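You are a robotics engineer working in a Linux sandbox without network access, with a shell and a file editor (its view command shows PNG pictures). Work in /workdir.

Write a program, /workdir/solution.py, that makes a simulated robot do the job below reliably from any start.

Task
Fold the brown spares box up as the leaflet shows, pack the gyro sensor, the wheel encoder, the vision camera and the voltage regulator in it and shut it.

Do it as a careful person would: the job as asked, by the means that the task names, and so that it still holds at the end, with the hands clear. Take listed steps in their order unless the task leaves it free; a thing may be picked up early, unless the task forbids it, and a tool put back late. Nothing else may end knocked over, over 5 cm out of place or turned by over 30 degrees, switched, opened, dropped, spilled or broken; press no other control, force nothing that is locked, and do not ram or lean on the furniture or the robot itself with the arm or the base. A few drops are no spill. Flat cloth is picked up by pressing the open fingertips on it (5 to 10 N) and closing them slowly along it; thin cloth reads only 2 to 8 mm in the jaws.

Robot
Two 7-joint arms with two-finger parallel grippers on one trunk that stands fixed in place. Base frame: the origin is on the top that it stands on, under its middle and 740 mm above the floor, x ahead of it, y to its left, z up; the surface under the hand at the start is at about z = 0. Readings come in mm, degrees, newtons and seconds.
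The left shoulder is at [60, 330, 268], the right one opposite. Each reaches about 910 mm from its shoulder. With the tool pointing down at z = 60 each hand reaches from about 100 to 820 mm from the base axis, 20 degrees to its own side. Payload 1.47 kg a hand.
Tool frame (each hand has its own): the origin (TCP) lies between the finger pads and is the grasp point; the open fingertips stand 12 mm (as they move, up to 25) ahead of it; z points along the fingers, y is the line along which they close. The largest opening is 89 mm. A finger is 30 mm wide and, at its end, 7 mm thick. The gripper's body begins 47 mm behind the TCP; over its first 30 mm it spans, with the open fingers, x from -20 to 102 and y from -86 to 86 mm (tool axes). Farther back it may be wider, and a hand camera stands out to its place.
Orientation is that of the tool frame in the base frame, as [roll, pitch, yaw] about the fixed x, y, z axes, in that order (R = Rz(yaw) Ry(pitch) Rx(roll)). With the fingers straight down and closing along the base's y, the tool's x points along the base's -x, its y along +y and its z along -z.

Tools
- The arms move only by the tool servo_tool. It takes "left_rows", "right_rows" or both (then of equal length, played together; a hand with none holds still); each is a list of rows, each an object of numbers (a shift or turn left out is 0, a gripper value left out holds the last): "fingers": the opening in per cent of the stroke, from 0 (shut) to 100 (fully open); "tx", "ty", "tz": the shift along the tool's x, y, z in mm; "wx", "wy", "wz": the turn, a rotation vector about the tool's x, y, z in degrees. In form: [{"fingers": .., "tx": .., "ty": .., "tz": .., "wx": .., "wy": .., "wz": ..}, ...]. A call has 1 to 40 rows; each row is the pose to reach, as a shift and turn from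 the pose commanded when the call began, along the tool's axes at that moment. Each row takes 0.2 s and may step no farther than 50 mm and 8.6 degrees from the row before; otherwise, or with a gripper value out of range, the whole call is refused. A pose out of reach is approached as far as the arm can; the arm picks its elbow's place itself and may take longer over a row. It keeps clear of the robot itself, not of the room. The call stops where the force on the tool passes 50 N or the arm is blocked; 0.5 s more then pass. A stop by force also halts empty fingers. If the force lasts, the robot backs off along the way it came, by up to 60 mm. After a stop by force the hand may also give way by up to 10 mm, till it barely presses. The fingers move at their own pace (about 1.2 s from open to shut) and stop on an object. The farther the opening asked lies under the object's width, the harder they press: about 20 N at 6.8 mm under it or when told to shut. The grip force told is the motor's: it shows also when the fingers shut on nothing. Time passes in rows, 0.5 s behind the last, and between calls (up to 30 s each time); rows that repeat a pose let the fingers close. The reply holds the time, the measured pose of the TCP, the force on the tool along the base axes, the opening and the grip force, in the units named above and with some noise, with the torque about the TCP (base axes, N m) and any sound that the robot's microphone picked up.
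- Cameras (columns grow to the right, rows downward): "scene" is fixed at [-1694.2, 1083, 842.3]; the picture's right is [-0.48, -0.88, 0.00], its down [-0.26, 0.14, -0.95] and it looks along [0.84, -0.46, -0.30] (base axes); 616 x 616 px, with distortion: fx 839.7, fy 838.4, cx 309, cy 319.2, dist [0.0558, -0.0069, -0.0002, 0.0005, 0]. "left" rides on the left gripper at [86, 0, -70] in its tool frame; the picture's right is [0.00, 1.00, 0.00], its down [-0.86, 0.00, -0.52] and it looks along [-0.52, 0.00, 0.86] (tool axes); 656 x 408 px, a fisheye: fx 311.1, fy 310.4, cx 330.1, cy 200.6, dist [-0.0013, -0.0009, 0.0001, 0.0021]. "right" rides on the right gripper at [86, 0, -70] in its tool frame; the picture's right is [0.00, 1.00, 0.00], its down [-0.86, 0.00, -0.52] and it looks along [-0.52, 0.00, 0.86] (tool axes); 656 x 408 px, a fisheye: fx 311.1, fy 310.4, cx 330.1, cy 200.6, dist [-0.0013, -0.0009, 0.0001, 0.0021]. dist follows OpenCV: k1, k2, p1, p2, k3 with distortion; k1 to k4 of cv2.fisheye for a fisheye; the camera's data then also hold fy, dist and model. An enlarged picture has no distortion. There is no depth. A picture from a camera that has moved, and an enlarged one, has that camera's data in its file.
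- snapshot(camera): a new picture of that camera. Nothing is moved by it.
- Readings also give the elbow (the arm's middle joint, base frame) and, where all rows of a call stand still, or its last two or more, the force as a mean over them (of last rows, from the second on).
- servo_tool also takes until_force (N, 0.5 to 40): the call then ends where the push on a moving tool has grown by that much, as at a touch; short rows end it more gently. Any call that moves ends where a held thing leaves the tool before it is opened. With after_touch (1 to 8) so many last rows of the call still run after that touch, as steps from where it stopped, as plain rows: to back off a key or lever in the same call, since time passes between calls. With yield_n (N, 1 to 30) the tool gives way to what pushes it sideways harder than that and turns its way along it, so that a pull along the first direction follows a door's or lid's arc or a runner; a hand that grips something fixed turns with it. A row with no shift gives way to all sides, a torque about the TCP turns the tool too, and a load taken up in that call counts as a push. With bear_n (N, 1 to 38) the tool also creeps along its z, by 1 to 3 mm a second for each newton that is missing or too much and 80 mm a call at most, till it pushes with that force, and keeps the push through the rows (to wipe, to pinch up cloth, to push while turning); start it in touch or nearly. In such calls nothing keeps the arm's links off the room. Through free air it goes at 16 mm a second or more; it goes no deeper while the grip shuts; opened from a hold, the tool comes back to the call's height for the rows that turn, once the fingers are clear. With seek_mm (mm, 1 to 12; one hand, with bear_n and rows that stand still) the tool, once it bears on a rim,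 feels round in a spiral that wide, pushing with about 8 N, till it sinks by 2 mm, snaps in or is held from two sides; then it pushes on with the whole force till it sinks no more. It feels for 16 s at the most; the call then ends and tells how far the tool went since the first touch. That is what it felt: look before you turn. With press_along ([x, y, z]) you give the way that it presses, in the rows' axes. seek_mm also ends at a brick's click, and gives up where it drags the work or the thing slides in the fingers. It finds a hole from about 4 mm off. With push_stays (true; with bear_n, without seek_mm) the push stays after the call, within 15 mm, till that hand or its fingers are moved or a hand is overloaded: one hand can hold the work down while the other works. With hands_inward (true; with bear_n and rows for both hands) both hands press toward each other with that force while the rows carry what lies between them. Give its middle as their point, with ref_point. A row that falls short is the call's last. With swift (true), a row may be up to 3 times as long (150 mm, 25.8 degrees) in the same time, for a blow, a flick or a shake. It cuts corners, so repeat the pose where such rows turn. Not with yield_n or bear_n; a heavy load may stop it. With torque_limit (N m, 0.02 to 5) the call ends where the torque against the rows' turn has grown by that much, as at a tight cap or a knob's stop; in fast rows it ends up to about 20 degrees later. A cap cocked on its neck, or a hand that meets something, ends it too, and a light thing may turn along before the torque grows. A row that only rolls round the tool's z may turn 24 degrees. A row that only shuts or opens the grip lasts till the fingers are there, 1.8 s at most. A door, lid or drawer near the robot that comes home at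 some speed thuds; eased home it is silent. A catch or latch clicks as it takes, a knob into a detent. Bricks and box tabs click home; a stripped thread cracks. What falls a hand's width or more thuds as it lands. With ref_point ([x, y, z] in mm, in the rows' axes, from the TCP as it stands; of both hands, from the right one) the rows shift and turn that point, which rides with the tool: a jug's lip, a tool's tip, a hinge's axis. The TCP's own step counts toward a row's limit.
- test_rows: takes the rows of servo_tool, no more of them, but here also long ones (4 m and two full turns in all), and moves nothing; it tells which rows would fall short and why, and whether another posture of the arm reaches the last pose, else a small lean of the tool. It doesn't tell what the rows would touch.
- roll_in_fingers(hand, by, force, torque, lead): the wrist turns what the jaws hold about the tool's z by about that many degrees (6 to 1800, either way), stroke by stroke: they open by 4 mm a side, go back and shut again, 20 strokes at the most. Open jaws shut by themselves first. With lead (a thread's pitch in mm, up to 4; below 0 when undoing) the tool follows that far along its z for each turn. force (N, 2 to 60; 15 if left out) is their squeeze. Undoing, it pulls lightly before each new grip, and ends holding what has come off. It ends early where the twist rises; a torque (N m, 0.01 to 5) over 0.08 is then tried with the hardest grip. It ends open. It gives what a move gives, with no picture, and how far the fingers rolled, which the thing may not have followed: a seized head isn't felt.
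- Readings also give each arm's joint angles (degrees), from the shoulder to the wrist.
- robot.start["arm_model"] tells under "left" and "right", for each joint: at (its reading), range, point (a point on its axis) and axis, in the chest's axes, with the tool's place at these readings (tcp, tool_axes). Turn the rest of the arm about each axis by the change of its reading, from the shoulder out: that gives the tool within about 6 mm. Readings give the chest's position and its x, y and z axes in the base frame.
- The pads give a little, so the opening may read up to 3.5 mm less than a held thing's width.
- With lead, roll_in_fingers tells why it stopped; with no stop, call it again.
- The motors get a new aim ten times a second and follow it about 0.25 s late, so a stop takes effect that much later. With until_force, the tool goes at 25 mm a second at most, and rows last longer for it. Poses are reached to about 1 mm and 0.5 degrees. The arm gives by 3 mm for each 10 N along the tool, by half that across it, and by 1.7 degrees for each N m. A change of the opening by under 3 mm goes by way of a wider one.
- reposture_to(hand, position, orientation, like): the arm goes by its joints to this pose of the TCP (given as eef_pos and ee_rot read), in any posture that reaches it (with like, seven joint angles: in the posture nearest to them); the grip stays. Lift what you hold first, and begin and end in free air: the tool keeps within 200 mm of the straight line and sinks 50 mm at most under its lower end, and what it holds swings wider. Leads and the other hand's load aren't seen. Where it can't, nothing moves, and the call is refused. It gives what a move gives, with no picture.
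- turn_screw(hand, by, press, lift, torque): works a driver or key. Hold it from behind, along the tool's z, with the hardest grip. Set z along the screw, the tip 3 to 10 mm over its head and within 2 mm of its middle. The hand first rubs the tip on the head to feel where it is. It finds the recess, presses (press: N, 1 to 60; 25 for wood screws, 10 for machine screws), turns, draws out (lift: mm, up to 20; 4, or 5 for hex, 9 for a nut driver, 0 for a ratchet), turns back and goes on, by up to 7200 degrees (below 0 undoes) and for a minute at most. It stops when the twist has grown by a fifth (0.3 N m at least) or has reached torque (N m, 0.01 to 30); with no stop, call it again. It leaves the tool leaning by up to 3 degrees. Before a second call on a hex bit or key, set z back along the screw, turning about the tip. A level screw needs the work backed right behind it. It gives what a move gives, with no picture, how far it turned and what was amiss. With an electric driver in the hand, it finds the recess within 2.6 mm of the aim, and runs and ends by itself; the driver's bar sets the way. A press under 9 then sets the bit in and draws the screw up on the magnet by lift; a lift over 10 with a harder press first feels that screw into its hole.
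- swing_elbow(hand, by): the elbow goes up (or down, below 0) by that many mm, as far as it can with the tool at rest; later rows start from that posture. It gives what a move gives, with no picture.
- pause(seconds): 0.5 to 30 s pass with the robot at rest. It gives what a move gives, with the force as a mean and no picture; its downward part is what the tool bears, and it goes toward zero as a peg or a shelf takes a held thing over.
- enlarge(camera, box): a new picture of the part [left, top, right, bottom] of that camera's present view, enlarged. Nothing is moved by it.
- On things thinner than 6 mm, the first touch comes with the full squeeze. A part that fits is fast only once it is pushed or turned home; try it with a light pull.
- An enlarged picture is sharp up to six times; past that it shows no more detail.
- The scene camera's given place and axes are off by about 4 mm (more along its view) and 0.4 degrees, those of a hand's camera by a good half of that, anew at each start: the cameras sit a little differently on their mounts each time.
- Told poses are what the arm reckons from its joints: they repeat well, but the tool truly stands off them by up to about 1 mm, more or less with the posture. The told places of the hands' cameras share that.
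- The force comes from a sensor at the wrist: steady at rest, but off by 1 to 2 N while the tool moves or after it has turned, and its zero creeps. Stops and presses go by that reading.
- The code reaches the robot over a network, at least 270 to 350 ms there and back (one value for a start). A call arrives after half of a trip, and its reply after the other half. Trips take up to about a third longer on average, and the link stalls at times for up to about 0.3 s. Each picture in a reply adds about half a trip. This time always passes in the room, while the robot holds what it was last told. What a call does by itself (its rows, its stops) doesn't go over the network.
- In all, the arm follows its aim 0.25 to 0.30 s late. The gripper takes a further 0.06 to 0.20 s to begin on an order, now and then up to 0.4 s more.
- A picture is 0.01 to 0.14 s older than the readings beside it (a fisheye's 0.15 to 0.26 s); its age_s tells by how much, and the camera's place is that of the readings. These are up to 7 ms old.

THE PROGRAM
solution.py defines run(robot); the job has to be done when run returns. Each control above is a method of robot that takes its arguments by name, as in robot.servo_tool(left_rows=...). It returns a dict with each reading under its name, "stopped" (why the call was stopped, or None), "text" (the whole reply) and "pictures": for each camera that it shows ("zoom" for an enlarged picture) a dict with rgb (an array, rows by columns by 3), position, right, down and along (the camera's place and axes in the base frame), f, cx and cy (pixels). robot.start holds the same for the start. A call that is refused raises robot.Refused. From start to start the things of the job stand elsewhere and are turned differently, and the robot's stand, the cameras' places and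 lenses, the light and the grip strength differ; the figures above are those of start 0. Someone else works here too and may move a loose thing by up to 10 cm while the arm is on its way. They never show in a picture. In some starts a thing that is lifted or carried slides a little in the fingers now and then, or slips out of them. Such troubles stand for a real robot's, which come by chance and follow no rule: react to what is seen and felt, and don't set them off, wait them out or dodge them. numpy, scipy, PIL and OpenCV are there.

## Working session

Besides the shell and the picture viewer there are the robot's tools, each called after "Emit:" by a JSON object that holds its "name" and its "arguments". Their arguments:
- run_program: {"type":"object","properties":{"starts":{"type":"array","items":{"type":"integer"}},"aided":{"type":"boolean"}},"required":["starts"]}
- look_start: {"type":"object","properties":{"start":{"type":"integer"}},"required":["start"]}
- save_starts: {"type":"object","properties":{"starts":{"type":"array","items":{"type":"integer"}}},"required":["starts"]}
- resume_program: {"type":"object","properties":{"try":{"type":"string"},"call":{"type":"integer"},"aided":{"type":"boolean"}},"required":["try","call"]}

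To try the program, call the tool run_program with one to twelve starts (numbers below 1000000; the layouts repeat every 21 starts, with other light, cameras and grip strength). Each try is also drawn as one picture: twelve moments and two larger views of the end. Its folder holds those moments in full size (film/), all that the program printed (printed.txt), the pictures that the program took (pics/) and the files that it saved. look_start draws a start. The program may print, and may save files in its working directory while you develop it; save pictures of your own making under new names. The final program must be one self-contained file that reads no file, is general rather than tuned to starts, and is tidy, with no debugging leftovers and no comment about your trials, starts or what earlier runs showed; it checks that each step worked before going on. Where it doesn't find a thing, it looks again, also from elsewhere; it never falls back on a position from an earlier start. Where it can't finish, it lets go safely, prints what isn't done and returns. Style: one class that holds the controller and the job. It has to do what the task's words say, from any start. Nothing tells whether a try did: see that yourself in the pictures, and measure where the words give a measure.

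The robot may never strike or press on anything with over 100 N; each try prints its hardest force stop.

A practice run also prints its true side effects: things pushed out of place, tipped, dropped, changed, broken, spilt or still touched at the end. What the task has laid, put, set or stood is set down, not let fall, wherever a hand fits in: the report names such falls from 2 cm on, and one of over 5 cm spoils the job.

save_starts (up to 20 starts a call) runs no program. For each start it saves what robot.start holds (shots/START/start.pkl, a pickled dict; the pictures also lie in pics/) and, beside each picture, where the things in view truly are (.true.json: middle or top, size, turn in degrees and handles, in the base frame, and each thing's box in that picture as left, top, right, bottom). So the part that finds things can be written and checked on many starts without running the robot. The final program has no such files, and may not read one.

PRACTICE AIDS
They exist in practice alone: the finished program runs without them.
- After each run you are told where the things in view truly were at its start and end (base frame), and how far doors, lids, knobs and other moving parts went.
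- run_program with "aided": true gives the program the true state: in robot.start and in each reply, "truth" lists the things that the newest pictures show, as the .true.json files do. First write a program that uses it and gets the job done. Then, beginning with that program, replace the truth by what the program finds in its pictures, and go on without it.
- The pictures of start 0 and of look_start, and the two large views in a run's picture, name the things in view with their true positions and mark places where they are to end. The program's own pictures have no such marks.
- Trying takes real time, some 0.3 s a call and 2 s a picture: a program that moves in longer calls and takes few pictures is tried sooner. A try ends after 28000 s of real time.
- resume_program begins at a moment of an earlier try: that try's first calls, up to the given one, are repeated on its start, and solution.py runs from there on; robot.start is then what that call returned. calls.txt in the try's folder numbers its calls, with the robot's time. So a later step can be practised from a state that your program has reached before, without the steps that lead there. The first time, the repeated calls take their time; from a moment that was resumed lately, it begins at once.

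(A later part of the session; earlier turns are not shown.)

Emit:
{"name": "resume_program", "arguments": {"try": "073_start136", "call": 223, "aided": true}}

```text
start 136: the program ran to its end; ended at 596 s after 21 calls; force stops 0; side effects: none; picture: runs/076_start136/film.png
truly, at the start (base frame, mm): brown spares box middle [152.0, -159.0, 2.0], turned 178.0 degrees; gyro sensor middle [-3.0, 162.0, 17.0], turned -100.0 degrees; brown spares box inside top [152.0, -161.0, 3.0], turned 178.0 degrees; wheel encoder middle [69.0, 192.0, 17.0], turned -93.0 degrees; vision camera middle [141.0, 162.0, 18.0], turned -86.0 degrees; voltage regulator middle [213.0, 198.0, 17.0], turned -79.0 degrees; leaflet middle [441.0, -105.0, 133.0], turned -88.0 degrees; brown spares box left front ear middle [271.0, -55.0, 2.0], turned to -0.0 degrees (shut 90.0, open 0.0); brown spares box left side middle [268.0, -163.0, 2.0], turned to 0.0 degrees (shut 90.0, open 0.0); brown spares box left back ear middle [264.0, -267.0, 2.0], turned to 0.0 degrees (shut 90.0, open 0.0); brown spares box front wall middle [156.0, -54.0, 2.0], turned to -0.0 degrees (shut 90.0, open 0.0); brown spares box wall top middle [156.0, -27.0, 2.0], turned to -0.0 degrees (shut 90.0, open 0.0); brown spares box inner wall middle [157.0, -1.0, 2.0], turned to 0.0 degrees (shut 90.0, open 0.0); brown spares box back wall middle [149.0, -265.0, 2.0], turned to -0.0 degrees (shut 90.0, open 0.0); spares board middle [105.0, 180.0, 5.0], turned -90.0 degrees; brown spares box left lid wing middle [251.0, -371.0, 2.0], turned to 0.0 degrees (shut 90.0, open 0.0)
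truly, at the end (base frame, mm): brown spares box middle [203.0, -123.0, 2.0], turned 179.0 degrees; gyro sensor middle [-3.0, 162.0, 17.0], turned -100.0 degrees; brown spares box inside top [203.0, -125.0, 3.0], turned 179.0 degrees; wheel encoder middle [69.0, 192.0, 17.0], turned -93.0 degrees; vision camera middle [141.0, 162.0, 18.0], turned -86.0 degrees; voltage regulator middle [213.0, 198.0, 17.0], turned -79.0 degrees; brown spares box wall top middle [203.0, -45.0, 49.0], turned to 79.7 degrees (shut 90.0, open 0.0); brown spares box inner wall middle [203.0, -48.0, 27.0], turned to 99.3 degrees (shut 90.0, open 0.0); brown spares box front wall middle [203.0, -41.0, 25.0], turned to 89.5 degrees (shut 90.0, open 0.0); brown spares box left front ear middle [266.0, -45.0, 26.0], turned to 89.6 degrees (shut 90.0, open 0.0); brown spares box right side middle [111.0, -122.0, 25.0], turned to 88.8 degrees (shut 90.0, open 0.0); brown spares box left side middle [295.0, -124.0, 25.0], turned to 88.8 degrees (shut 90.0, open 0.0); brown spares box right back ear middle [136.0, -200.0, 26.0], turned to 91.0 degrees (shut 90.0, open 0.0); brown spares box left back ear middle [267.0, -202.0, 26.0], turned to 88.9 degrees (shut 90.0, open 0.0); brown spares box back wall middle [202.0, -228.0, 2.0], turned to -0.0 degrees (shut 90.0, open 0.0); leaflet middle [441.0, -105.0, 133.0], turned -88.0 degrees
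truly, parts that move: brown spares box left front ear turns from 90 (shut) to 0 (open) degrees: -0 at the start, -0 to 90.7 on the way, 89.6 at the end; brown spares box left side turns from 90 (shut) to 0 (open) degrees: 0 at the start, 0 to 88.8 on the way, 88.8 at the end; brown spares box left back ear turns from 90 (shut) to 0 (open) degrees: 0 at the start, 0 to 88.9 on the way, 88.9 at the end; brown spares box front wall turns from 90 (shut) to 0 (open) degrees: -0 at the start, -0 to 90.6 on the way, 89.5 at the end; brown spares box wall top turns from 90 (shut) to 0 (open) degrees: -0 at the start, -0 to 79.8 on the way, 79.7 at the end; brown spares box inner wall turns from 90 (shut) to 0 (open) degrees: 0 at the start, 0 to 111.6 on the way, 99.3 at the end; brown spares box back wall turns from 90 (shut) to 0 (open) degrees: -0 at the start, -0.1 to 2.4 on the way, -0 at the end; brown spares box left lid wing turns from 90 (shut) to 0 (open) degrees: 0 at the start, 0 to 0 on the way, 0 at the end
227 9.2 28.2 [ 0.6 -0.1  0.8] [  0.4 -71.1  10. ] 0 {'iw': 111.6, 'fw': 90.1, 'wt': 68.4}
229 10.1 27.3 [0.5 0.  6.8] [  0.7 -71.4  13.8] 0 {'iw': 110.2, 'fw': 90.5, 'wt': 69.9}
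231 13.7 27.3 [-0.4 -0.5  8.5] [  1.  -71.2  13.6] 0 {'iw': 107.8, 'fw': 90.6, 'wt': 72.4}
233 17.2 27.7 [-0.8 -1.   9.6] [  0.6 -71.4  12.6] 0 {'iw': 104.9, 'fw': 90.6, 'wt': 75.4}
235 32.3 0.2 [ 0.5 -0.1  0.7] [  0.8 -63.9  11.1] 0 {'wt': 74.9, 'iw': 103.9, 'fw': 89.6}
238 32.3 0.0 [ 0.3 -0.2  1.1] [ -0.3 -61.8  70.9] 0 {'wt': 74.9, 'iw': 103.9, 'fw': 89.6}
241 0.0 22.2 [-2.6 -5.3 17.4] [ -0.  -73.1  50.7] 2 {'wt': 79.8, 'iw': 99.2, 'fw': 90.6}
243 0.0 20.2 [ 0.4 -0.6  0.9] [ -0.1 -74.6  90.1] 2 {'wt': 79.7, 'iw': 99.3, 'fw': 89.5}
The box is folded, packed and shut.
```

```bash
cd /workdir; wc dev/prog.py; cat dev/prog.py
```

```text
 1190  7470 64874 dev/prog.py
"""Fold the brown spares box, pack the four parts in it and shut it."""
import re

import cv2
import numpy as np
from scipy.ndimage import gaussian_filter1d, gaussian_gradient_magnitude, map_coordinates
from scipy.optimize import least_squares
from scipy.spatial import ConvexHull
from scipy.spatial.transform import Rotation
from scipy.special import cosdg as cos, sindg as sin


class BoxPacker:
    """The controller and the job.

    Lengths are in mm and angles in degrees. The box frame has its origin on the table under the middle of the
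    base, u across the box away from the robot, v toward the lid and z up. A waypoint is (position of the TCP,
    rotation of the tool, opening); None keeps what was.
    """

    SHOULDERS = {'left': np.array([60., 330.]), 'right': np.array([60., -330.])}
    WAIT = [(None, None, None)] * 3

    # Creases of the blank and sizes of its panels.
    SIDE_U, WALL_V, EAR_V, WING_U = 91.5, 81.5, 78.4, 86.5
    SIDE, WALL, STRIP, LID, HALF_CARD = 46.5, 47.0, 99.2, 153.0, 1.5

    LOCKED = {'front wall': 89.3, 'wall top': 84, 'inner wall': 96}
    SHUT = {'back wall': 87.5, 'lid': 91, 'flap': 87}
    CARRY = 57
    WORDS = {1: 'far', -1: 'near'}
    CARD_TINT = 0.27

    # Length, width and height of the parts, and where each goes in the box (u, v).
    PARTS = {'gyro sensor': (44, 36, 16), 'wheel encoder': (51, 40, 16),
             'vision camera': (46, 34, 17), 'voltage regulator': (50, 32, 16)}
    # Their colours: the range of hue and the least saturation.
    COLOURS = {'gyro sensor': (234, 285, 0.16), 'wheel encoder': (9, 26, 0.36),
               'vision camera': (80, 160, 0.18), 'voltage regulator': (200, 234, 0.28)}
    SLOTS = [(39, 33), (-39, 33), (39, -29), (-39, -29)]

    # Where the box is worked on, so that the hands clear the mast and the arms' columns:
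    # (x, y) with the lid toward -y. With the lid toward +y they are mirrored.
    FAR_SIDE_PLACE = (143, -160)
    NEAR_SIDE_PLACE = (200, -128)
    EAR_PLACES = {(1, -1): (203, -128), (-1, -1): (220, -138), (1, 1): (206, -10), (-1, 1): (220, -5)}
    FRONT_PLACE = (205, -125)
    LID_PLACE = (203, 4)
    WING_PLACES = {1: (180, 4), -1: (206, 4)}
    PACK_PLACE = (215, -85)
    SHUT_PLACE = (198, -5)

    def __init__(self, robot):
        self.robot = robot
        self.reply = robot.start
        self.aim = {hand: self.pose(hand) for hand in self.SHOULDERS}
        self.tare = {hand: np.zeros(3) for hand in self.SHOULDERS}
        self.mounts = {hand: np.zeros(6) for hand in self.SHOULDERS}
        self.greys = {}
        self.panels = self.cut_blank()
        self.bends = dict.fromkeys(self.panels, 0.0)
        self.loose = set()
        self.box = np.zeros(3)
        self.clicks = 0
        self.carrier = None
        self.parts = {}
        self.lid_side = -1
        self.front, self.back = 'left', 'right'

    # ------------------------------------------------------------------ geometry

    @staticmethod
    def unit(vector):
        return np.asarray(vector, float) / np.linalg.norm(vector)

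    @staticmethod
    def heading(vector):
        return np.degrees(np.arctan2(vector[1], vector[0]))

    @staticmethod
    def wrap(angle):
        return (angle + 180) % 360 - 180

    def tool_axes(self, along, camera):
        """The rotation of a tool that points `along` with its camera toward `camera`."""
        z = self.unit(along)
        x = self.unit(camera - z * np.dot(camera, z))
        return np.column_stack([x, np.cross(z, x), z])

    def box_axes(self, box=None):
        yaw = (self.box if box is None else box)[2]
        return np.array([[cos(yaw), -sin(yaw), 0], [sin(yaw), cos(yaw), 0], [0, 0, 1]]) * [1, self.lid_side, 1]

    def to_base(self, points, box=None):
        x, y, _ = self.box if box is None else box
        return np.asarray(points, float) @ self.box_axes(box).T + [x, y, 0]

    def to_box(self, points):
        return (np.asarray(points, float) - [*self.box[:2], 0]) @ self.box_axes()

    @staticmethod
    def reach(opening):
        """How far the fingertips stand ahead of the TCP."""
        return np.sqrt(55 ** 2 - (opening / 2 - 9) ** 2) - 29.26

    def pad_offset(self, rotation, opening, side):
        """From the TCP to the end of the pad of the finger on that side (u, v)."""
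        across = rotation[:, 1] * np.sign(rotation[:, 1] @ self.box_axes() @ [*side, 0])
        return rotation[:, 2] * self.reach(opening) + across * opening / 2

    def at(self, point, camera, opening=0, lean=(0, 0), pad=None):
        """The waypoint that puts the fingertips, or the pad on the side `pad`, at a point of the box frame.

        `camera` is the heading of the hand's camera; the hand's body leans toward +u and +v by `lean`.
        """
        axes = self.box_axes()
        rotation = self.tool_axes(-axes @ [*np.tan(np.radians(lean)), 1], axes @ [cos(camera), sin(camera), 0])
        offset = 25 * rotation[:, 2] if pad is None else self.pad_offset(rotation, opening, pad)
        return self.to_base(point) - offset, rotation, opening

    def on_lid(self, wall, crease, along, outside=0):
        """(v, z) of a point of the lid, with the back wall and the lid's crease at these angles."""
        slope = wall + crease
        return (self.WALL_V + self.WALL * cos(wall) + along * cos(slope) + outside * sin(slope),
                self.HALF_CARD + self.WALL * sin(wall) + along * sin(slope) - outside * cos(slope))

    def away(self, hand):
        """The heading along the box that turns a hand's camera away from its own shoulder."""
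        return 90 if hand == self.front else -90

    # ------------------------------------------------------------------ readings and moves

    def pose(self, hand):
        turn = Rotation.from_euler('xyz', self.reply[hand + '_ee_rot'], degrees=True)
        return np.array(self.reply[hand + '_eef_pos'], float), turn.as_matrix()

    def width(self, hand):
        return self.reply[hand + '_gripper_width']

    def force(self, hand):
        """The force on a tool, in the box's axes."""
        return (self.reply[hand + '_wrist_force'] - self.tare[hand]) @ self.box_axes()

    def pad_place(self, hand, side):
        position, rotation = self.pose(hand)
        return self.to_box(position + self.pad_offset(rotation, self.width(hand), side))

    @staticmethod
    def require(fact, complaint):
        if not fact:
            raise RuntimeError(complaint)

    def split(self, paths, mm, deg):
        """Cut the hands' paths into equally many steps of at most `mm` and `deg`."""
        steps = {hand: [] for hand in paths}
        now = {hand: self.aim[hand] for hand in paths}
        for index in range(max(map(len, paths.values()))):
            legs, count = {}, 1
            for hand, path in paths.items():
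                position, rotation, opening = (path[index:] + self.WAIT)[0]
                start, turned = now[hand]
                now[hand] = (start if position is None else position, turned if rotation is None else rotation)
                shift, turn = now[hand][0] - start, Rotation.from_matrix(turned.T @ now[hand][1]).as_rotvec()
                legs[hand] = start, turned, shift, turn, opening
                count = max(count, np.linalg.norm(shift) / mm, np.degrees(np.linalg.norm(turn)) / deg)
            for share in np.linspace(0, 1, int(np.ceil(count)) + 1)[1:]:
                for hand, (start, turned, shift, turn, opening) in legs.items():
                    rotation = turned @ Rotation.from_rotvec(turn * share).as_matrix()
                    steps[hand].append((start + shift * share, rotation, opening))
        return steps

    def rows(self, hand, waypoints):
        """Waypoints as rows of servo_tool, from the pose last commanded."""
        start, turned = self.aim[hand]
        rows = []
        for position, rotation, opening in waypoints:
            turn = Rotation.from_matrix(turned.T @ rotation).as_rotvec(degrees=True)
            row = dict(zip(('tx', 'ty', 'tz', 'wx', 'wy', 'wz'), map(float, [*(position - start) @ turned, *turn])))
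            if opening is not None:
                row['fingers'] = float(np.clip(opening / 0.89, 0, 100))
            rows.append(row)
        return rows

    def move_both(self, paths, mm=30, deg=8, **options):
        """Play the hands' paths together. Returns whether the touch asked for by until_force came."""
        steps = self.split(paths, mm, deg)
        while any(steps.values()):
            rows = {hand + '_rows': self.rows(hand, path[:40]) for hand, path in steps.items()}
            self.reply = self.robot.servo_tool(**rows, **options)
            self.clicks += self.reply['text'].count('click')
            stop = self.reply['stopped'] or ''
            short = re.search(r'.*out of reach.*', self.reply['text'])
            for hand, path in steps.items():
                self.aim[hand] = self.pose(hand) if stop or short else path[:40][-1][:2]
            self.require(not short, short and short[0])
            if 'held thing' in stop:
                done = int(re.search(r'row (\d+)', stop)[1]) - 1
                steps = self.split({hand: path[done:] for hand, path in steps.items()}, max(mm, 20), 8)
            elif stop:
                self.require('as was asked' in stop, stop)
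                return True
            else:
                steps = {hand: path[40:] for hand, path in steps.items()}
        return False

    def move(self, hand, path, mm=30, deg=8, **options):
        return self.move_both({hand: path}, mm, deg, **options)

    def shifted(self, hand, shift, opening=None):
        """The waypoint that lies `shift` (box axes) from the pose last commanded."""
        position, rotation = self.aim[hand]
        return position + self.box_axes() @ shift, rotation, opening

    def rise(self, hand, height, opening=None):
        """Straight up till the fingertips are at that height."""
        position, rotation = self.aim[hand]
        self.move(hand, [self.shifted(hand, [0, 0, max(0, height - position[2] - 25 * rotation[2, 2])], opening)]
                  + self.WAIT[:1])
        self.aim[hand] = self.pose(hand)

    def wrist_angles(self, hand, waypoint):
        """The heading of the wrist from the shoulder, and of the camera from that heading."""
        position, rotation = waypoint[:2]
        outward = self.heading((position - 247 * rotation[:, 2])[:2] - self.SHOULDERS[hand])
        return outward, self.wrap(self.heading(rotation[:, 0]) - outward)

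    def route(self, hand, waypoints):
        """Fill in a path so that the wrist never rolls through its stop, where the camera faces the shoulder."""
        path, last = [], self.aim[hand]
        for waypoint in waypoints:
            (outward0, roll0), (outward1, roll1) = self.wrist_angles(hand, last), self.wrist_angles(hand, waypoint)
            swing = self.wrap(outward1 - outward0) + roll1 - roll0
            swung = Rotation.from_euler('z', swing, degrees=True).as_matrix() @ last[1]
            rest = Rotation.from_matrix(swung.T @ waypoint[1]).as_rotvec()
            for share in np.linspace(0, 1, 2 + int(abs(swing) / 60))[1:]:
                rotation = (Rotation.from_euler('z', swing * share, degrees=True).as_matrix() @ last[1]
                            @ Rotation.from_rotvec(rest * share).as_matrix())
                path.append((last[0] + (waypoint[0] - last[0]) * share, rotation, waypoint[2]))
            last = waypoint
        return path

    def travel(self, hand, *waypoints):
        """Go through free air, where the force sensor shows its zero."""
        self.move(hand, self.route(hand, waypoints) + self.WAIT, mm=40)
        self.aim[hand] = self.pose(hand)
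        self.tare[hand] = np.array(self.reply[hand + '_wrist_force'])

    def reposture(self, hand, waypoint):
        """Go through free air by the joints, into the plain posture with the elbow up."""
        outward, roll = self.wrist_angles(hand, waypoint)
        sense = -1 if hand == 'left' else 1
        self.reply = self.robot.reposture_to(
            hand=hand, position=waypoint[0].tolist(),
            orientation=Rotation.from_matrix(waypoint[1]).as_euler('xyz', degrees=True).tolist(),
            like=[float(sense * outward), -20, 0, 140, 0, 60, float(-sense * roll)])
        self.aim[hand] = self.pose(hand)

    def parking(self, hand):
        """A waypoint high up on the hand's own side, out of the other arm's way."""
        return np.array([305, self.SHOULDERS[hand][1], 300]), self.tool_axes([0, 0, -1], [1, 0, 0]), None

    def park(self, *hands):
        for hand in hands:
            if np.linalg.norm(self.aim[hand][0] - self.parking(hand)[0]) < 10:
                continue
            self.rise(hand, 110)
            if abs(self.reply[hand + '_joint angles'][2]) > 90:
                self.rise(hand, 280)
                self.reposture(hand, self.parking(hand))
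            else:
                self.travel(hand, self.parking(hand))

    # ------------------------------------------------------------------ seeing the box

    @staticmethod
    def cut_blank():
        """The panels as they lie flat: name -> (parent, the crease's nearest point to the middle, outline)."""

        def across(*corners):
            return [*corners, *((-u, v) for u, v in corners[::-1])]

        panels = {
            'base': (None, (0, 1), across((91.5, -81.5), (91.5, 81.5))),
            'front wall': ('base', (0, -81.5), across((93, -81.5), (93, -128.5))),
            'wall top': ('front wall', (0, -128.5), across((88.5, -128.5), (88.5, -135.5))),
            'inner wall': ('wall top', (0, -135.5), across((87, -135.5), (87, -180.7))),
            'back wall': ('base', (0, 81.5), across((91.3, 81.5), (91.3, 128.5))),
            'lid': ('back wall', (0, 128.5), across((88, 128.5), (88, 281.5))),
            'flap': ('lid', (0, 281.5), across((82.5, 281.5), (70, 319.5)))}
        for side, word in ((1, 'far '), (-1, 'near ')):
            for name, parent, crease, outline in (
                    ('side', 'base', (91.5, 0), [(91.5, -80), (138, -80), (138, 80), (91.5, 80)]),
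                    ('front ear', word + 'side', (0, -78.4),
                     [(95, -78.4), (136, -78.4), (136, -118.4), (126, -138.4), (95, -138.4)]),
                    ('back ear', word + 'side', (0, 78.4), [(95, 78.4), (136, 78.4), (136, 112), (126, 132), (95, 132)]),
                    ('tab', 'inner wall', (0, -180.7), [(33, -180.7), (68, -180.7), (68, -183.5), (33, -183.5)]),
                    ('wing', 'lid', (86.5, 0), [(86.5, 134), (94, 136), (102, 142), (110, 150), (125.7, 176),
                                                (125.7, 259), (86.5, 274.5)])):
                panels[word + name] = parent, np.multiply(crease, (side, 1)), np.multiply(outline, (side, 1))
        return panels

    def fold_model(self, bends):
        """For each panel, the matrix that takes its points from where they lie flat to where they stand."""
< truncated lines 306-909 >
...park(hand)
        self.inspect(hand, {'back wall': 13, 'lid': 31, 'flap': 68})
        self.park(hand)

    def shut_lid(self):
        """Bring the lid over from behind so that the wings run inside, and tuck the flap in."""
        hand, u = self.back, 62

        def behind(v, z, opening=0, pad=None):
            return self.at((u, v, z), 0, opening, (2, 35), pad)

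        def fork(wall, crease, along):
            clear = 1.5 + 5 * max(0, sin(145 - wall - crease))
            return behind(*self.on_lid(wall, crease, along, clear), 44, (0, -1))

        def before(v, z):
            return self.at((u, v - 4.5, z - 4), 0, 0, (5, -42))

        self.hold_front_wall(self.SHUT_PLACE)
        self.travel(hand, behind(285, 170))
        self.move(hand, [behind(285, 75), behind(260, 75)])
        self.move(hand, [behind(127 + 135 * cos(a), 12 + 135 * sin(a)) for a in np.linspace(28, 88, 11)], mm=15)
        push = [behind(112, 8), behind(100, 20), behind(92, 32), behind(87, 36)]
        self.move(hand, [behind(138, 100), behind(138, 8)] + push + self.WAIT + push[::-1], mm=8)
        self.bends.update({'back wall': 45, 'lid': 42})
        self.let_go(self.front, 80)
        self.move(self.front, [before(-95, 90), before(-95, 44), before(-83, 44)])
        self.move(hand, [behind(135, 12), behind(140, 38), fork(50, 30, 12)] + self.WAIT + [fork(50, 38, 12)], mm=6)
        self.move(hand, [fork(60, 38, 12), fork(75, 40, 13), fork(88, 42, 15), fork(91, 48, 18), fork(91, 55, 22)]
                  + self.WAIT, mm=3)
        self.require(np.linalg.norm(self.force(hand)) < 6, 'a wing does not go in')
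        self.move(hand, [fork(90, 62, 29), fork(90, 70, 36)] + self.WAIT, mm=4)
        self.require(np.linalg.norm(self.force(hand)) < 6, 'a wing does not go in')
        for deeper in (0, 2, 4):
            self.move(self.front, [before(-92, 52), before(-92, 84), before(-78, 83), before(deeper - 59, 80)]
                      + self.WAIT, mm=8)
            self.move_both({hand: [fork(90, crease + deeper, 35) for crease in (76, 82, 86)] + self.WAIT,
                            self.front: [before(-61, 70), before(-64, 62), before(-67, 58)]}, mm=3)
            self.move(self.front, [before(-90, 64)])
            self.move(hand, [fork(90, 91, 34)] + self.WAIT, mm=2)
            if self.force(hand)[2] < 9:
                break
            self.move(hand, [fork(90, 70, 36)] + self.WAIT, mm=4)
        else:
            raise RuntimeError('the flap does not go in')
        self.move(hand, [self.shifted(hand, [0, 10, 40])])
        self.move(self.front, [before(-90, 140)])
        self.park(self.front)
        self.inspect(hand, self.SHUT)

    def press_lid(self):
        """Press the lid level with the walls, and no farther than needed: it has no stop."""
        for height in (49.5, 46, 42):
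            self.travel(self.back, self.at((0, -50, 110), 0))
            self.move(self.back, [self.at((0, -50, height), 0)], until_force=10)
            self.rise(self.back, 150)
            if self.gauge(self.inspect(self.back, self.SHUT), 'lid') > 89:
                return self.park(self.back)
        raise RuntimeError('the lid does not stay down')

    # ------------------------------------------------------------------ the parts

    def swung(self, hand, waypoint):
        """The way from a pose close beside an arm's column, round the column, to the robot's front."""
        column = np.array([*self.SHOULDERS[hand], 0])
        position, rotation, opening = waypoint
        angle = -45 * np.sign(column[1]) - self.wrist_angles(hand, waypoint)[0]
        if np.linalg.norm((position - column)[:2]) > 290 and position[0] > 130:
            return [waypoint]
        turns = Rotation.from_euler('z', np.linspace([0], [angle], 2 + int(abs(angle) / 22)), degrees=True)
        return [(column + turn @ (position - column), turn @ rotation, opening) for turn in turns.as_matrix()]

    def reachable(self, hand, waypoints):
        rows = self.rows(hand, self.route(hand, waypoints))
        return 'short by' not in self.robot.test_rows(**{hand + '_rows': rows})['text']

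    def room_at(self, points, name):
        """How far these points of the table are from the box's walls and from the other parts."""
        inside = np.abs(self.to_box(points)[:, :2]) - [self.SIDE_U, self.EAR_V]
        room = np.abs(inside.max(axis=1)).min() - 5
        for other, (x, y, _, yaw) in self.parts.items():
            if other != name:
                local = (points[:, :2] - [x, y]) @ [[cos(yaw), -sin(yaw)], [sin(yaw), cos(yaw)]]
                room = min(room, (np.abs(local) - np.array(self.PARTS[other][:2]) / 2).max(axis=1).min())
        return room

    def holding(self, place, lean, opening, above=0):
        """The waypoint with the fingers round a part that rests at `place` (x, y, z, the camera's heading)."""
        camera = np.array([cos(place[3]), sin(place[3]), 0])
        rotation = self.tool_axes([0, 0, -cos(lean)] - camera * sin(lean), camera)
        return place[:3] + [0, 0, 2 + 15 * sin(abs(lean)) + above] - 24.5 * rotation[:, 2], rotation, opening

    def choose_grip(self, hand, name, slot):
        """The turn against the part, the lean and the part's size across the jaws of the best grip in reach."""
        grips = []
        for turn in (0, 90, 180, 270):
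            place, span = self.parts[name] + [0, 0, 0, turn], self.PARTS[name][turn % 180 == 0]
            fingers = [(x, side * (span / 2 + 16), 0) for x in (-15, 0, 15) for side in (1, -1)]
            room = self.room_at(place[:3] + fingers @ self.holding(place, 0, 0)[1].T, name)
            for lean in range(-20, 21, 5):
                hover = self.holding(place, lean, span + 18, self.CARRY - place[2])
                radius = np.linalg.norm((hover[0] - 247 * hover[1][:, 2])[:2] - self.SHOULDERS[hand])
                if radius > 203 and abs(self.wrist_angles(hand, hover)[1]) < 160:
                    cost = abs(lean) + span + max(0, 225 - radius) + 4 * max(0, 4 - room)
                    grips.append((cost, turn, lean, span, hover))
        for _, turn, lean, span, hover in sorted(grips, key=lambda grip: grip[0]):
            way = self.swung(hand, hover)
            down = self.holding(self.parts[name] + [0, 0, 0, turn], lean, span + 18)
            if self.reachable(hand, way[::-1] + [down] + way + [self.holding(slot, lean, span, z) for z in (self.CARRY - 3, 0)]):
                return turn, lean, span
        raise RuntimeError(f'the {name} is out of reach')

    def free_slot(self, name):
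        """The first place (u, v) in the box where the other parts leave room for this one."""
        footprint = np.mgrid[-20:21:10, -24:25:12, 0:1].reshape(3, -1).T
        return max(self.SLOTS, key=lambda spot: min(2, self.room_at(self.to_base(footprint + [*spot, 0]), name)))

    def carry_part(self, hand, name):
        """Take a part and set it down in the box. Returns whether it got there in the fingers."""

        def slot():
            camera = self.box_axes() @ [0, sin(self.away(hand)), 0]
            return np.array([*self.to_base([*self.free_slot(name), 3]), self.heading(camera)])

        def round_part(above, opening):
            return self.holding(self.parts[name] + [0, 0, 0, turn], lean, opening, above)

        turn, lean, span = self.choose_grip(hand, name, slot())
        expected = self.parts[name]
        way = self.swung(hand, round_part(self.CARRY - expected[2], None))
        self.move(hand, [(None, None, 89)])
        self.travel(hand, *way[::-1])
        if self.make_out([self.picture(hand)], name):
            change = self.parts[name] - expected
            turn -= 180 * round(change[3] / 180)
            if np.linalg.norm(change[:2]) < 12 and abs(sin(change[3])) < 0.5:
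                self.grip_part(hand, round_part, span)
        self.move(hand, self.route(hand, way), mm=25)
        if self.carrying():
            self.move(hand, self.route(hand, [self.holding(slot(), lean, None, self.CARRY - 3)]), mm=25)
        if self.carrying():
            self.locate(hand)
            self.move(hand, [self.holding(slot(), lean, None, above) for above in (self.CARRY - 3,) * 2 + (22,)], mm=15)
        return self.carrying() and self.set_down(hand)

    def grip_part(self, hand, round_part, span):
        """Lower the fingers round a part and close them, unless they land on something on the way."""
        self.move(hand, [(None, None, span + 18)] + [round_part(above, span + 18) for above in (42, 42, 36)], mm=15)
        if self.move(hand, [round_part(0, span + 18)], mm=4, until_force=6):
            if self.aim[hand][0][2] > round_part(10, None)[0][2]:
                return
            self.move(hand, [self.shifted(hand, [0, 0, 3])])
        self.move(hand, [(None, None, span - 9)] + self.WAIT)
        if self.reply[hand + '_grip_force'] < 8:
            self.move(hand, [(None, None, 0)] + self.WAIT)
        self.carrier = hand

    def carrying(self):
        if self.carrier and (self.width(self.carrier) < 10 or self.reply[self.carrier + '_grip_force'] < 5):
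            self.carrier = None
        return bool(self.carrier)

    def set_down(self, hand):
        """Lower the part till it stands and let go. Returns whether it was still in the fingers."""
        position, rotation = self.aim[hand]
        drop = position[2] + 24.5 * rotation[2, 2] - 15 * abs(rotation[2, 0])
        if not self.move(hand, [self.shifted(hand, [0, 0, 10 - drop])], mm=3, until_force=4):
            self.move(hand, [self.shifted(hand, [0, 0, -9])], mm=1, until_force=3)
        held, self.carrier = self.carrying(), None
        self.move(hand, [(None, None, self.width(hand) + 10)] + self.WAIT)
        return held

    def pack(self, name):
        """Bring a part into the box; one that has slipped into it is taken up again and set down in its place."""
        for attempt in range(7):
            if name not in self.parts:
                self.search_part(name)
            outside = not self.in_box(self.parts[name])
            hand = self.back if outside and self.parts[name][1] * self.lid_side > 110 else self.front
            self.park(*set(self.SHOULDERS) - {hand})
            in_place = self.carry_part(hand, name)
            del self.parts[name]
            self.rise(hand, 110)
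            self.park(self.back)
            self.search_part(name)
            if self.in_box(self.parts[name]) and (in_place or attempt > 2):
                return
        raise RuntimeError(f'the {name} did not get into the box')

    def search_part(self, name):
        """Look into the box, then round the arms' columns, till the part shows."""
        self.travel(self.front, self.above_box(self.front))
        pictures = [self.see_parts(self.front)]
        for hand in (self.front, self.back):
            for heading in np.array([-60, 0, 60]) * np.sign(self.SHOULDERS[hand][1]):
                if name in self.parts:
                    return
                outward = np.array([cos(heading), sin(heading), 0])
                view = ([*self.SHOULDERS[hand], 270] + 250 * outward, self.tool_axes([0, 0, -1], outward), 89)
                way = self.swung(hand, view)
                self.travel(hand, *way[::-1])
                pictures.append(self.see_parts(hand))
                self.travel(hand, *way)
            self.park(hand)
        self.require(self.make_out(pictures, name), f'the {name} is nowhere to be seen')

    def make_room_to_pack(self):
        self.hold_front_wall(self.PACK_PLACE)
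        self.let_go(self.front, 110)
        self.inspect(self.front, {})

    # ------------------------------------------------------------------ the job

    def steps(self):
        return [
            ('find the blank', self.survey),
            ('fold the far side up', lambda: self.fold_side(1)),
            ('fold the near side up', lambda: self.fold_side(-1)),
            ('fold the far front ear in', lambda: self.fold_ear(1, -1)),
            ('fold the near front ear in', lambda: self.fold_ear(-1, -1)),
            ('ease the front strip off the table', self.ease_front_strip),
            ('fold the far back ear in', lambda: self.fold_ear(1, 1)),
            ('fold the near back ear in', lambda: self.fold_ear(-1, 1)),
            ('fold and lock the front wall', self.fold_front),
            ('raise the back wall', self.raise_lid),
            ('fold the far wing', lambda: self.fold_wing(1)),
            ('fold the near wing', lambda: self.fold_wing(-1)),
            ('fold the flap', self.fold_lid_flap),
            ('make room to pack', self.make_room_to_pack),
            *[(f'pack the {name}', lambda part=name: self.pack(part)) for name in self.PARTS],
            ('shut the lid', self.shut_lid),
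            ('press the lid home', self.press_lid)]

    def attempt(self, action, *arguments):
        """Do something and return what went wrong, if anything."""
        try:
            action(*arguments)
        except (RuntimeError, self.robot.Refused) as trouble:
            return trouble
        return None

    def withdraw(self):
        """Set down or let go what the hands hold, and draw them back along their fingers."""
        if self.carrying():
            self.attempt(self.set_down, self.carrier)
        paths = {}
        for hand, (position, rotation) in self.aim.items():
            opening = self.width(hand) + 14 if self.width(hand) > 1.5 else None
            paths[hand] = [(None, None, opening)] + self.WAIT + [(position - 55 * rotation[:, 2], None, None)]
        self.move_both(paths, mm=10)

    def stand_clear(self):
        self.attempt(self.withdraw)
        height = self.above_box(self.front)[0][2] - 50
        self.attempt(self.move_both, {hand: [self.shifted(hand, [0, 0, max(0, height - position[2])])]
                                      for hand, (position, _) in self.aim.items()})
        for hand in (self.back, self.front, self.back):
            if self.attempt(self.park, hand):
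                self.attempt(self.rise, hand, height + 80)
                self.attempt(self.reposture, hand, self.parking(hand))

    def find_again(self):
        self.find_box([self.lid_side])
        self.inspect(self.front, {})
        self.park(self.front)

    def work(self):
        """Take the steps in turn; after a mishap, stand clear, look for the box anew and repeat the step."""
        steps = self.steps()
        for index, (name, step) in enumerate(steps):
            for repeat in range(4):
                trouble = (index and repeat and self.attempt(self.find_again)) or self.attempt(step)
                if not trouble:
                    break
                print(f'Could not {name}: {trouble}.')
                self.stand_clear()
            else:
                print('Not done: ' + '; '.join(name for name, _ in steps[index:]) + '.')
                return
        print('The box is folded, packed and shut.')


def run(robot):
    BoxPacker(robot).work()
```

```bash
cd /workdir; cat dev/build.sh dev/exp.sh dev/lg.sh dev/ed.py; cat dev/aid.py
```

```text
#!/bin/bash
# usage: build.sh [FIRST=0] [LAST=99] [CALL0=0] [TRUTH=1] [RETRY=0] [PRE="'code'"]
( cat /workdir/dev/prog.py; echo "FIRST=0; LAST=99; CALL0=0; TRUTH=1; RETRY=0; PRE=''"; for a in "$@"; do echo "$a"; done; cat /workdir/dev/aid.py ) > /workdir/solution.py
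#!/bin/bash
# exp.sh CALL0 < body of test(s)
/workdir/dev/build.sh FIRST=1 CALL0=$1; ( echo "def test(s):"; echo "    def T(c='left'): print(s.robot.n, s.brief(s.robot.snapshot(camera=c)))"; sed 's/^/    /'; echo "BoxPacker.steps=lambda s:[('s',None),('t',lambda:test(s))]" ) >> /workdir/solution.py
#!/bin/bash
# lg.sh run from to
awk -v a=$2 -v b=$3 '$1>=a && $1<=b' /workdir/runs/$1/log.txt | sed -E 's/ q-?[0-9]+(,-?[0-9]+){6}//g; s/  +/ /g; s/\[ /[/g; s/t0 snapshot [^ ]*//' | grep -v 'park:' | cut -c1-${4:-170}
def edit(*pairs, f='/workdir/dev/prog.py'):
    s=open(f).read()
    for a,b in pairs:
        if isinstance(a,tuple):
            i=s.index(a[0]); j=s.index(a[1],i+1); assert s.count(a[0])==1,a[0]; s=s[:i]+b+s[j:]
        else:
            assert s.count(a)==1,(s.count(a),a); s=s.replace(a,b)
    open(f,'w').write(s)


# ======================= development harness =======================
import inspect, pickle, traceback
from PIL import Image
np.set_printoptions(precision=1, suppress=True, linewidth=200)
class Spy:
    def __init__(s, r): s.r = r; s.start = r.start; s.Refused = r.Refused; s.n = CALL0; s.job = None
    def __getattr__(s, name):
        def f(**kw):
            rep = getattr(s.r, name)(**kw); s.n += 1; j = s.job
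            ln = '/'.join('%s:%d' % (f.function, f.lineno) for f in inspect.stack(0)[1:] if f.function not in ('move', 'move_both', 'travel', '<lambda>', 'work', 'run', 'g', 'attempt') and f.filename == __file__)
            x = [l for l in rep['text'].split('\n') if not l.startswith(('left_', 'right_', 'chest', 'time', 'stopped', 'left joints', 'right joints'))]
            o = '%d t%.0f %s %s' % (s.n, rep.get('time', 0), name if name != 'servo_tool' else '', ln)
            if name != 'test_rows':
              for h in ('left', 'right'):
                if h + '_rows' in kw or kw.get('hand') == h:
                    R = Rotation.from_euler('xyz', rep[h + '_ee_rot'], degrees=True).as_matrix()
                    o += ' %s %s F%s w%.1f g%.0f q%s' % (h[0], j.to_box(rep[h + '_eef_pos'] + 25 * R[:, 2]), np.array(rep[h + '_wrist_force']) @ j.box_axes(), rep[h + '_gripper_width'], rep[h + '_grip_force'], ','.join('%d' % v for v in rep[h + '_joint angles']))
            if name == 'snapshot':
                p = dict(rep['pictures'][kw['camera']]); h = kw['camera']; j.last = rep
                p.update(truth=rep.get('truth'), box=np.array(j.box), lid_side=j.lid_side, step=j.stepname, where=ln, hand=h, mounts=dict(j.mounts), greys=dict(j.greys), bends=dict(getattr(j, 'bends', {})), reply={k: v for k, v in rep.items() if k.startswith(('left_', 'right_'))})
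                pickle.dump(p, open('v%03d.pkl' % s.n, 'wb')); Image.fromarray(p['rgb']).save('v%03d.png' % s.n); o += ' ' + h + j.brief(rep); x = []
            open('log.txt', 'a').write(o + (' STOP ' + rep['stopped'][:90] if rep.get('stopped') else '') + (' ' + str(x)[:250] if x else '') + '\n')
            return rep
        return f
class Aided(BoxPacker):
    stepname = ''; seen = {}; pseen = {}; shown = {}; boxtext = ''
    def brief(s, r):
        o = ''
        for t in r.get('truth') or []:
            n = t['name']
            if n == 'brown spares box': s.boxtext = ' box %s y%d t%d' % (np.array(t['centre']), t['yaw'], t['tilt']); o = s.boxtext + o
            elif n in s.PARTS:
                c = np.array([*t['centre'], t['yaw'], t['tilt']])
                if np.abs(c - s.pseen.setdefault(n, c)).max() > 2.5: o += ' %s%s' % (n.split()[0], c); s.pseen[n] = c
            elif 'now' in t:
                k = ''.join(w[0] for w in n[17:].split()).upper()
                if abs(t['now'] - s.seen.get(k, 0)) > 1.2: o += ' %s=%.0f' % (k, t['now']); s.seen[k] = t['now']
        return o
    def true_box(s, r):
        for t in r.get('truth') or []:
            if t['name'] == 'brown spares box':
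                s.lid_side = 1 if abs(t['yaw']) < 90 else -1
                if s.lid_side > 0: s.front, s.back = 'right', 'left'
                return np.array([*t['centre'][:2], (t['yaw'] + 90) % 180 - 90])
    last = None; met = 0; worst = 0
    def say(s, o): open('log.txt', 'a').write('%d    %s\n' % (s.robot.n, o))
    def fit_box(s, *a, **k):
        s.met = super().fit_box(*a, **k); side = s.lid_side, s.front, s.back; b = s.true_box(s.last); s.lid_side, s.front, s.back = side
        if b is not None:
            T = {t['name'][17:].replace('lid wing', 'wing').replace('lid flap', 'flap').replace('left', 'far' if s.lid_side < 0 else 'near').replace('right', 'near' if s.lid_side < 0 else 'far'): t['now'] for t in s.last['truth'] if 'now' in t}
            s.say('FIT met %.2f err %s %s' % (s.met, s.box - b, ' '.join('%s %.0f/%.0f' % (n, s.bends[n], v) for n, v in T.items() if n in s.bends and abs(s.bends[n] - v) > 4))); s.worst = max(s.worst, np.abs(s.box - b).max())
            if TRUTH: s.box = b
        else: s.say('FIT met %.2f %s' % (s.met, s.box))
        return 1 if TRUTH else s.met
    def spot_part(s, p, n):
        m, pl = super().spot_part(p, n)
        T = {t['name']: np.array([*t['centre'][:2], t['foot_top_z'][0], t['yaw']]) for t in s.last.get('truth') or [] if t['name'] in s.PARTS}
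        if m < 22: s.say('PART %s m%.1f %s' % (n[:4], m, pl - T.get(n, 0)))
        return m, pl
    def gauge(s, p, n):
        a = super().gauge(p, n); s.say('GAUGE %s %d' % (n, a)); return a
    def attempt(s, *a):
        t = super().attempt(*a)
        if t: s.say('TROUBLE %s' % t)
        return t
    def steps(s):
        def wrap(i, name, f):
            def g():
                s.stepname = name
                try: f()
                except Exception as e:
                    print('  !! call %d %s: %s %s' % (s.robot.n, name, str(e)[:150], [fr.lineno for fr in traceback.extract_tb(e.__traceback__)]))
                    if not RETRY or not isinstance(e, (RuntimeError, s.robot.Refused)):
                        for c in ('scene', 'left', 'right'): s.robot.snapshot(camera=c)
                        print(s.robot.n, s.boxtext, s.seen); raise SystemExit
                    raise
                s.robot.snapshot(camera='scene')
                open('steps.txt', 'a').write('%d %s: call %d t%.0f e%.1f%s %s\n' % (i, name[-18:], s.robot.n, s.reply['time'], s.worst, s.boxtext, ' '.join('%s=%.0f' % kv for kv in s.seen.items() if abs(s.shown.get(kv[0], 0) - kv[1]) > 1.5))); s.shown.update(s.seen); s.worst = 0
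                if i == LAST: raise SystemExit
            return g
        return [(st[0], wrap(i, *st[:2]), *st[2:]) for i, st in enumerate(super().steps()) if i >= FIRST]
def run(robot):
    spy = Spy(robot); j = spy.job = Aided(spy)
    if FIRST:
        for c in ('scene', 'left', 'right'):
            b = j.true_box(spy.snapshot(camera=c))
            if b is not None: j.box = b; break
        exec(PRE)
    try: j.work()
    except SystemExit: pass
```

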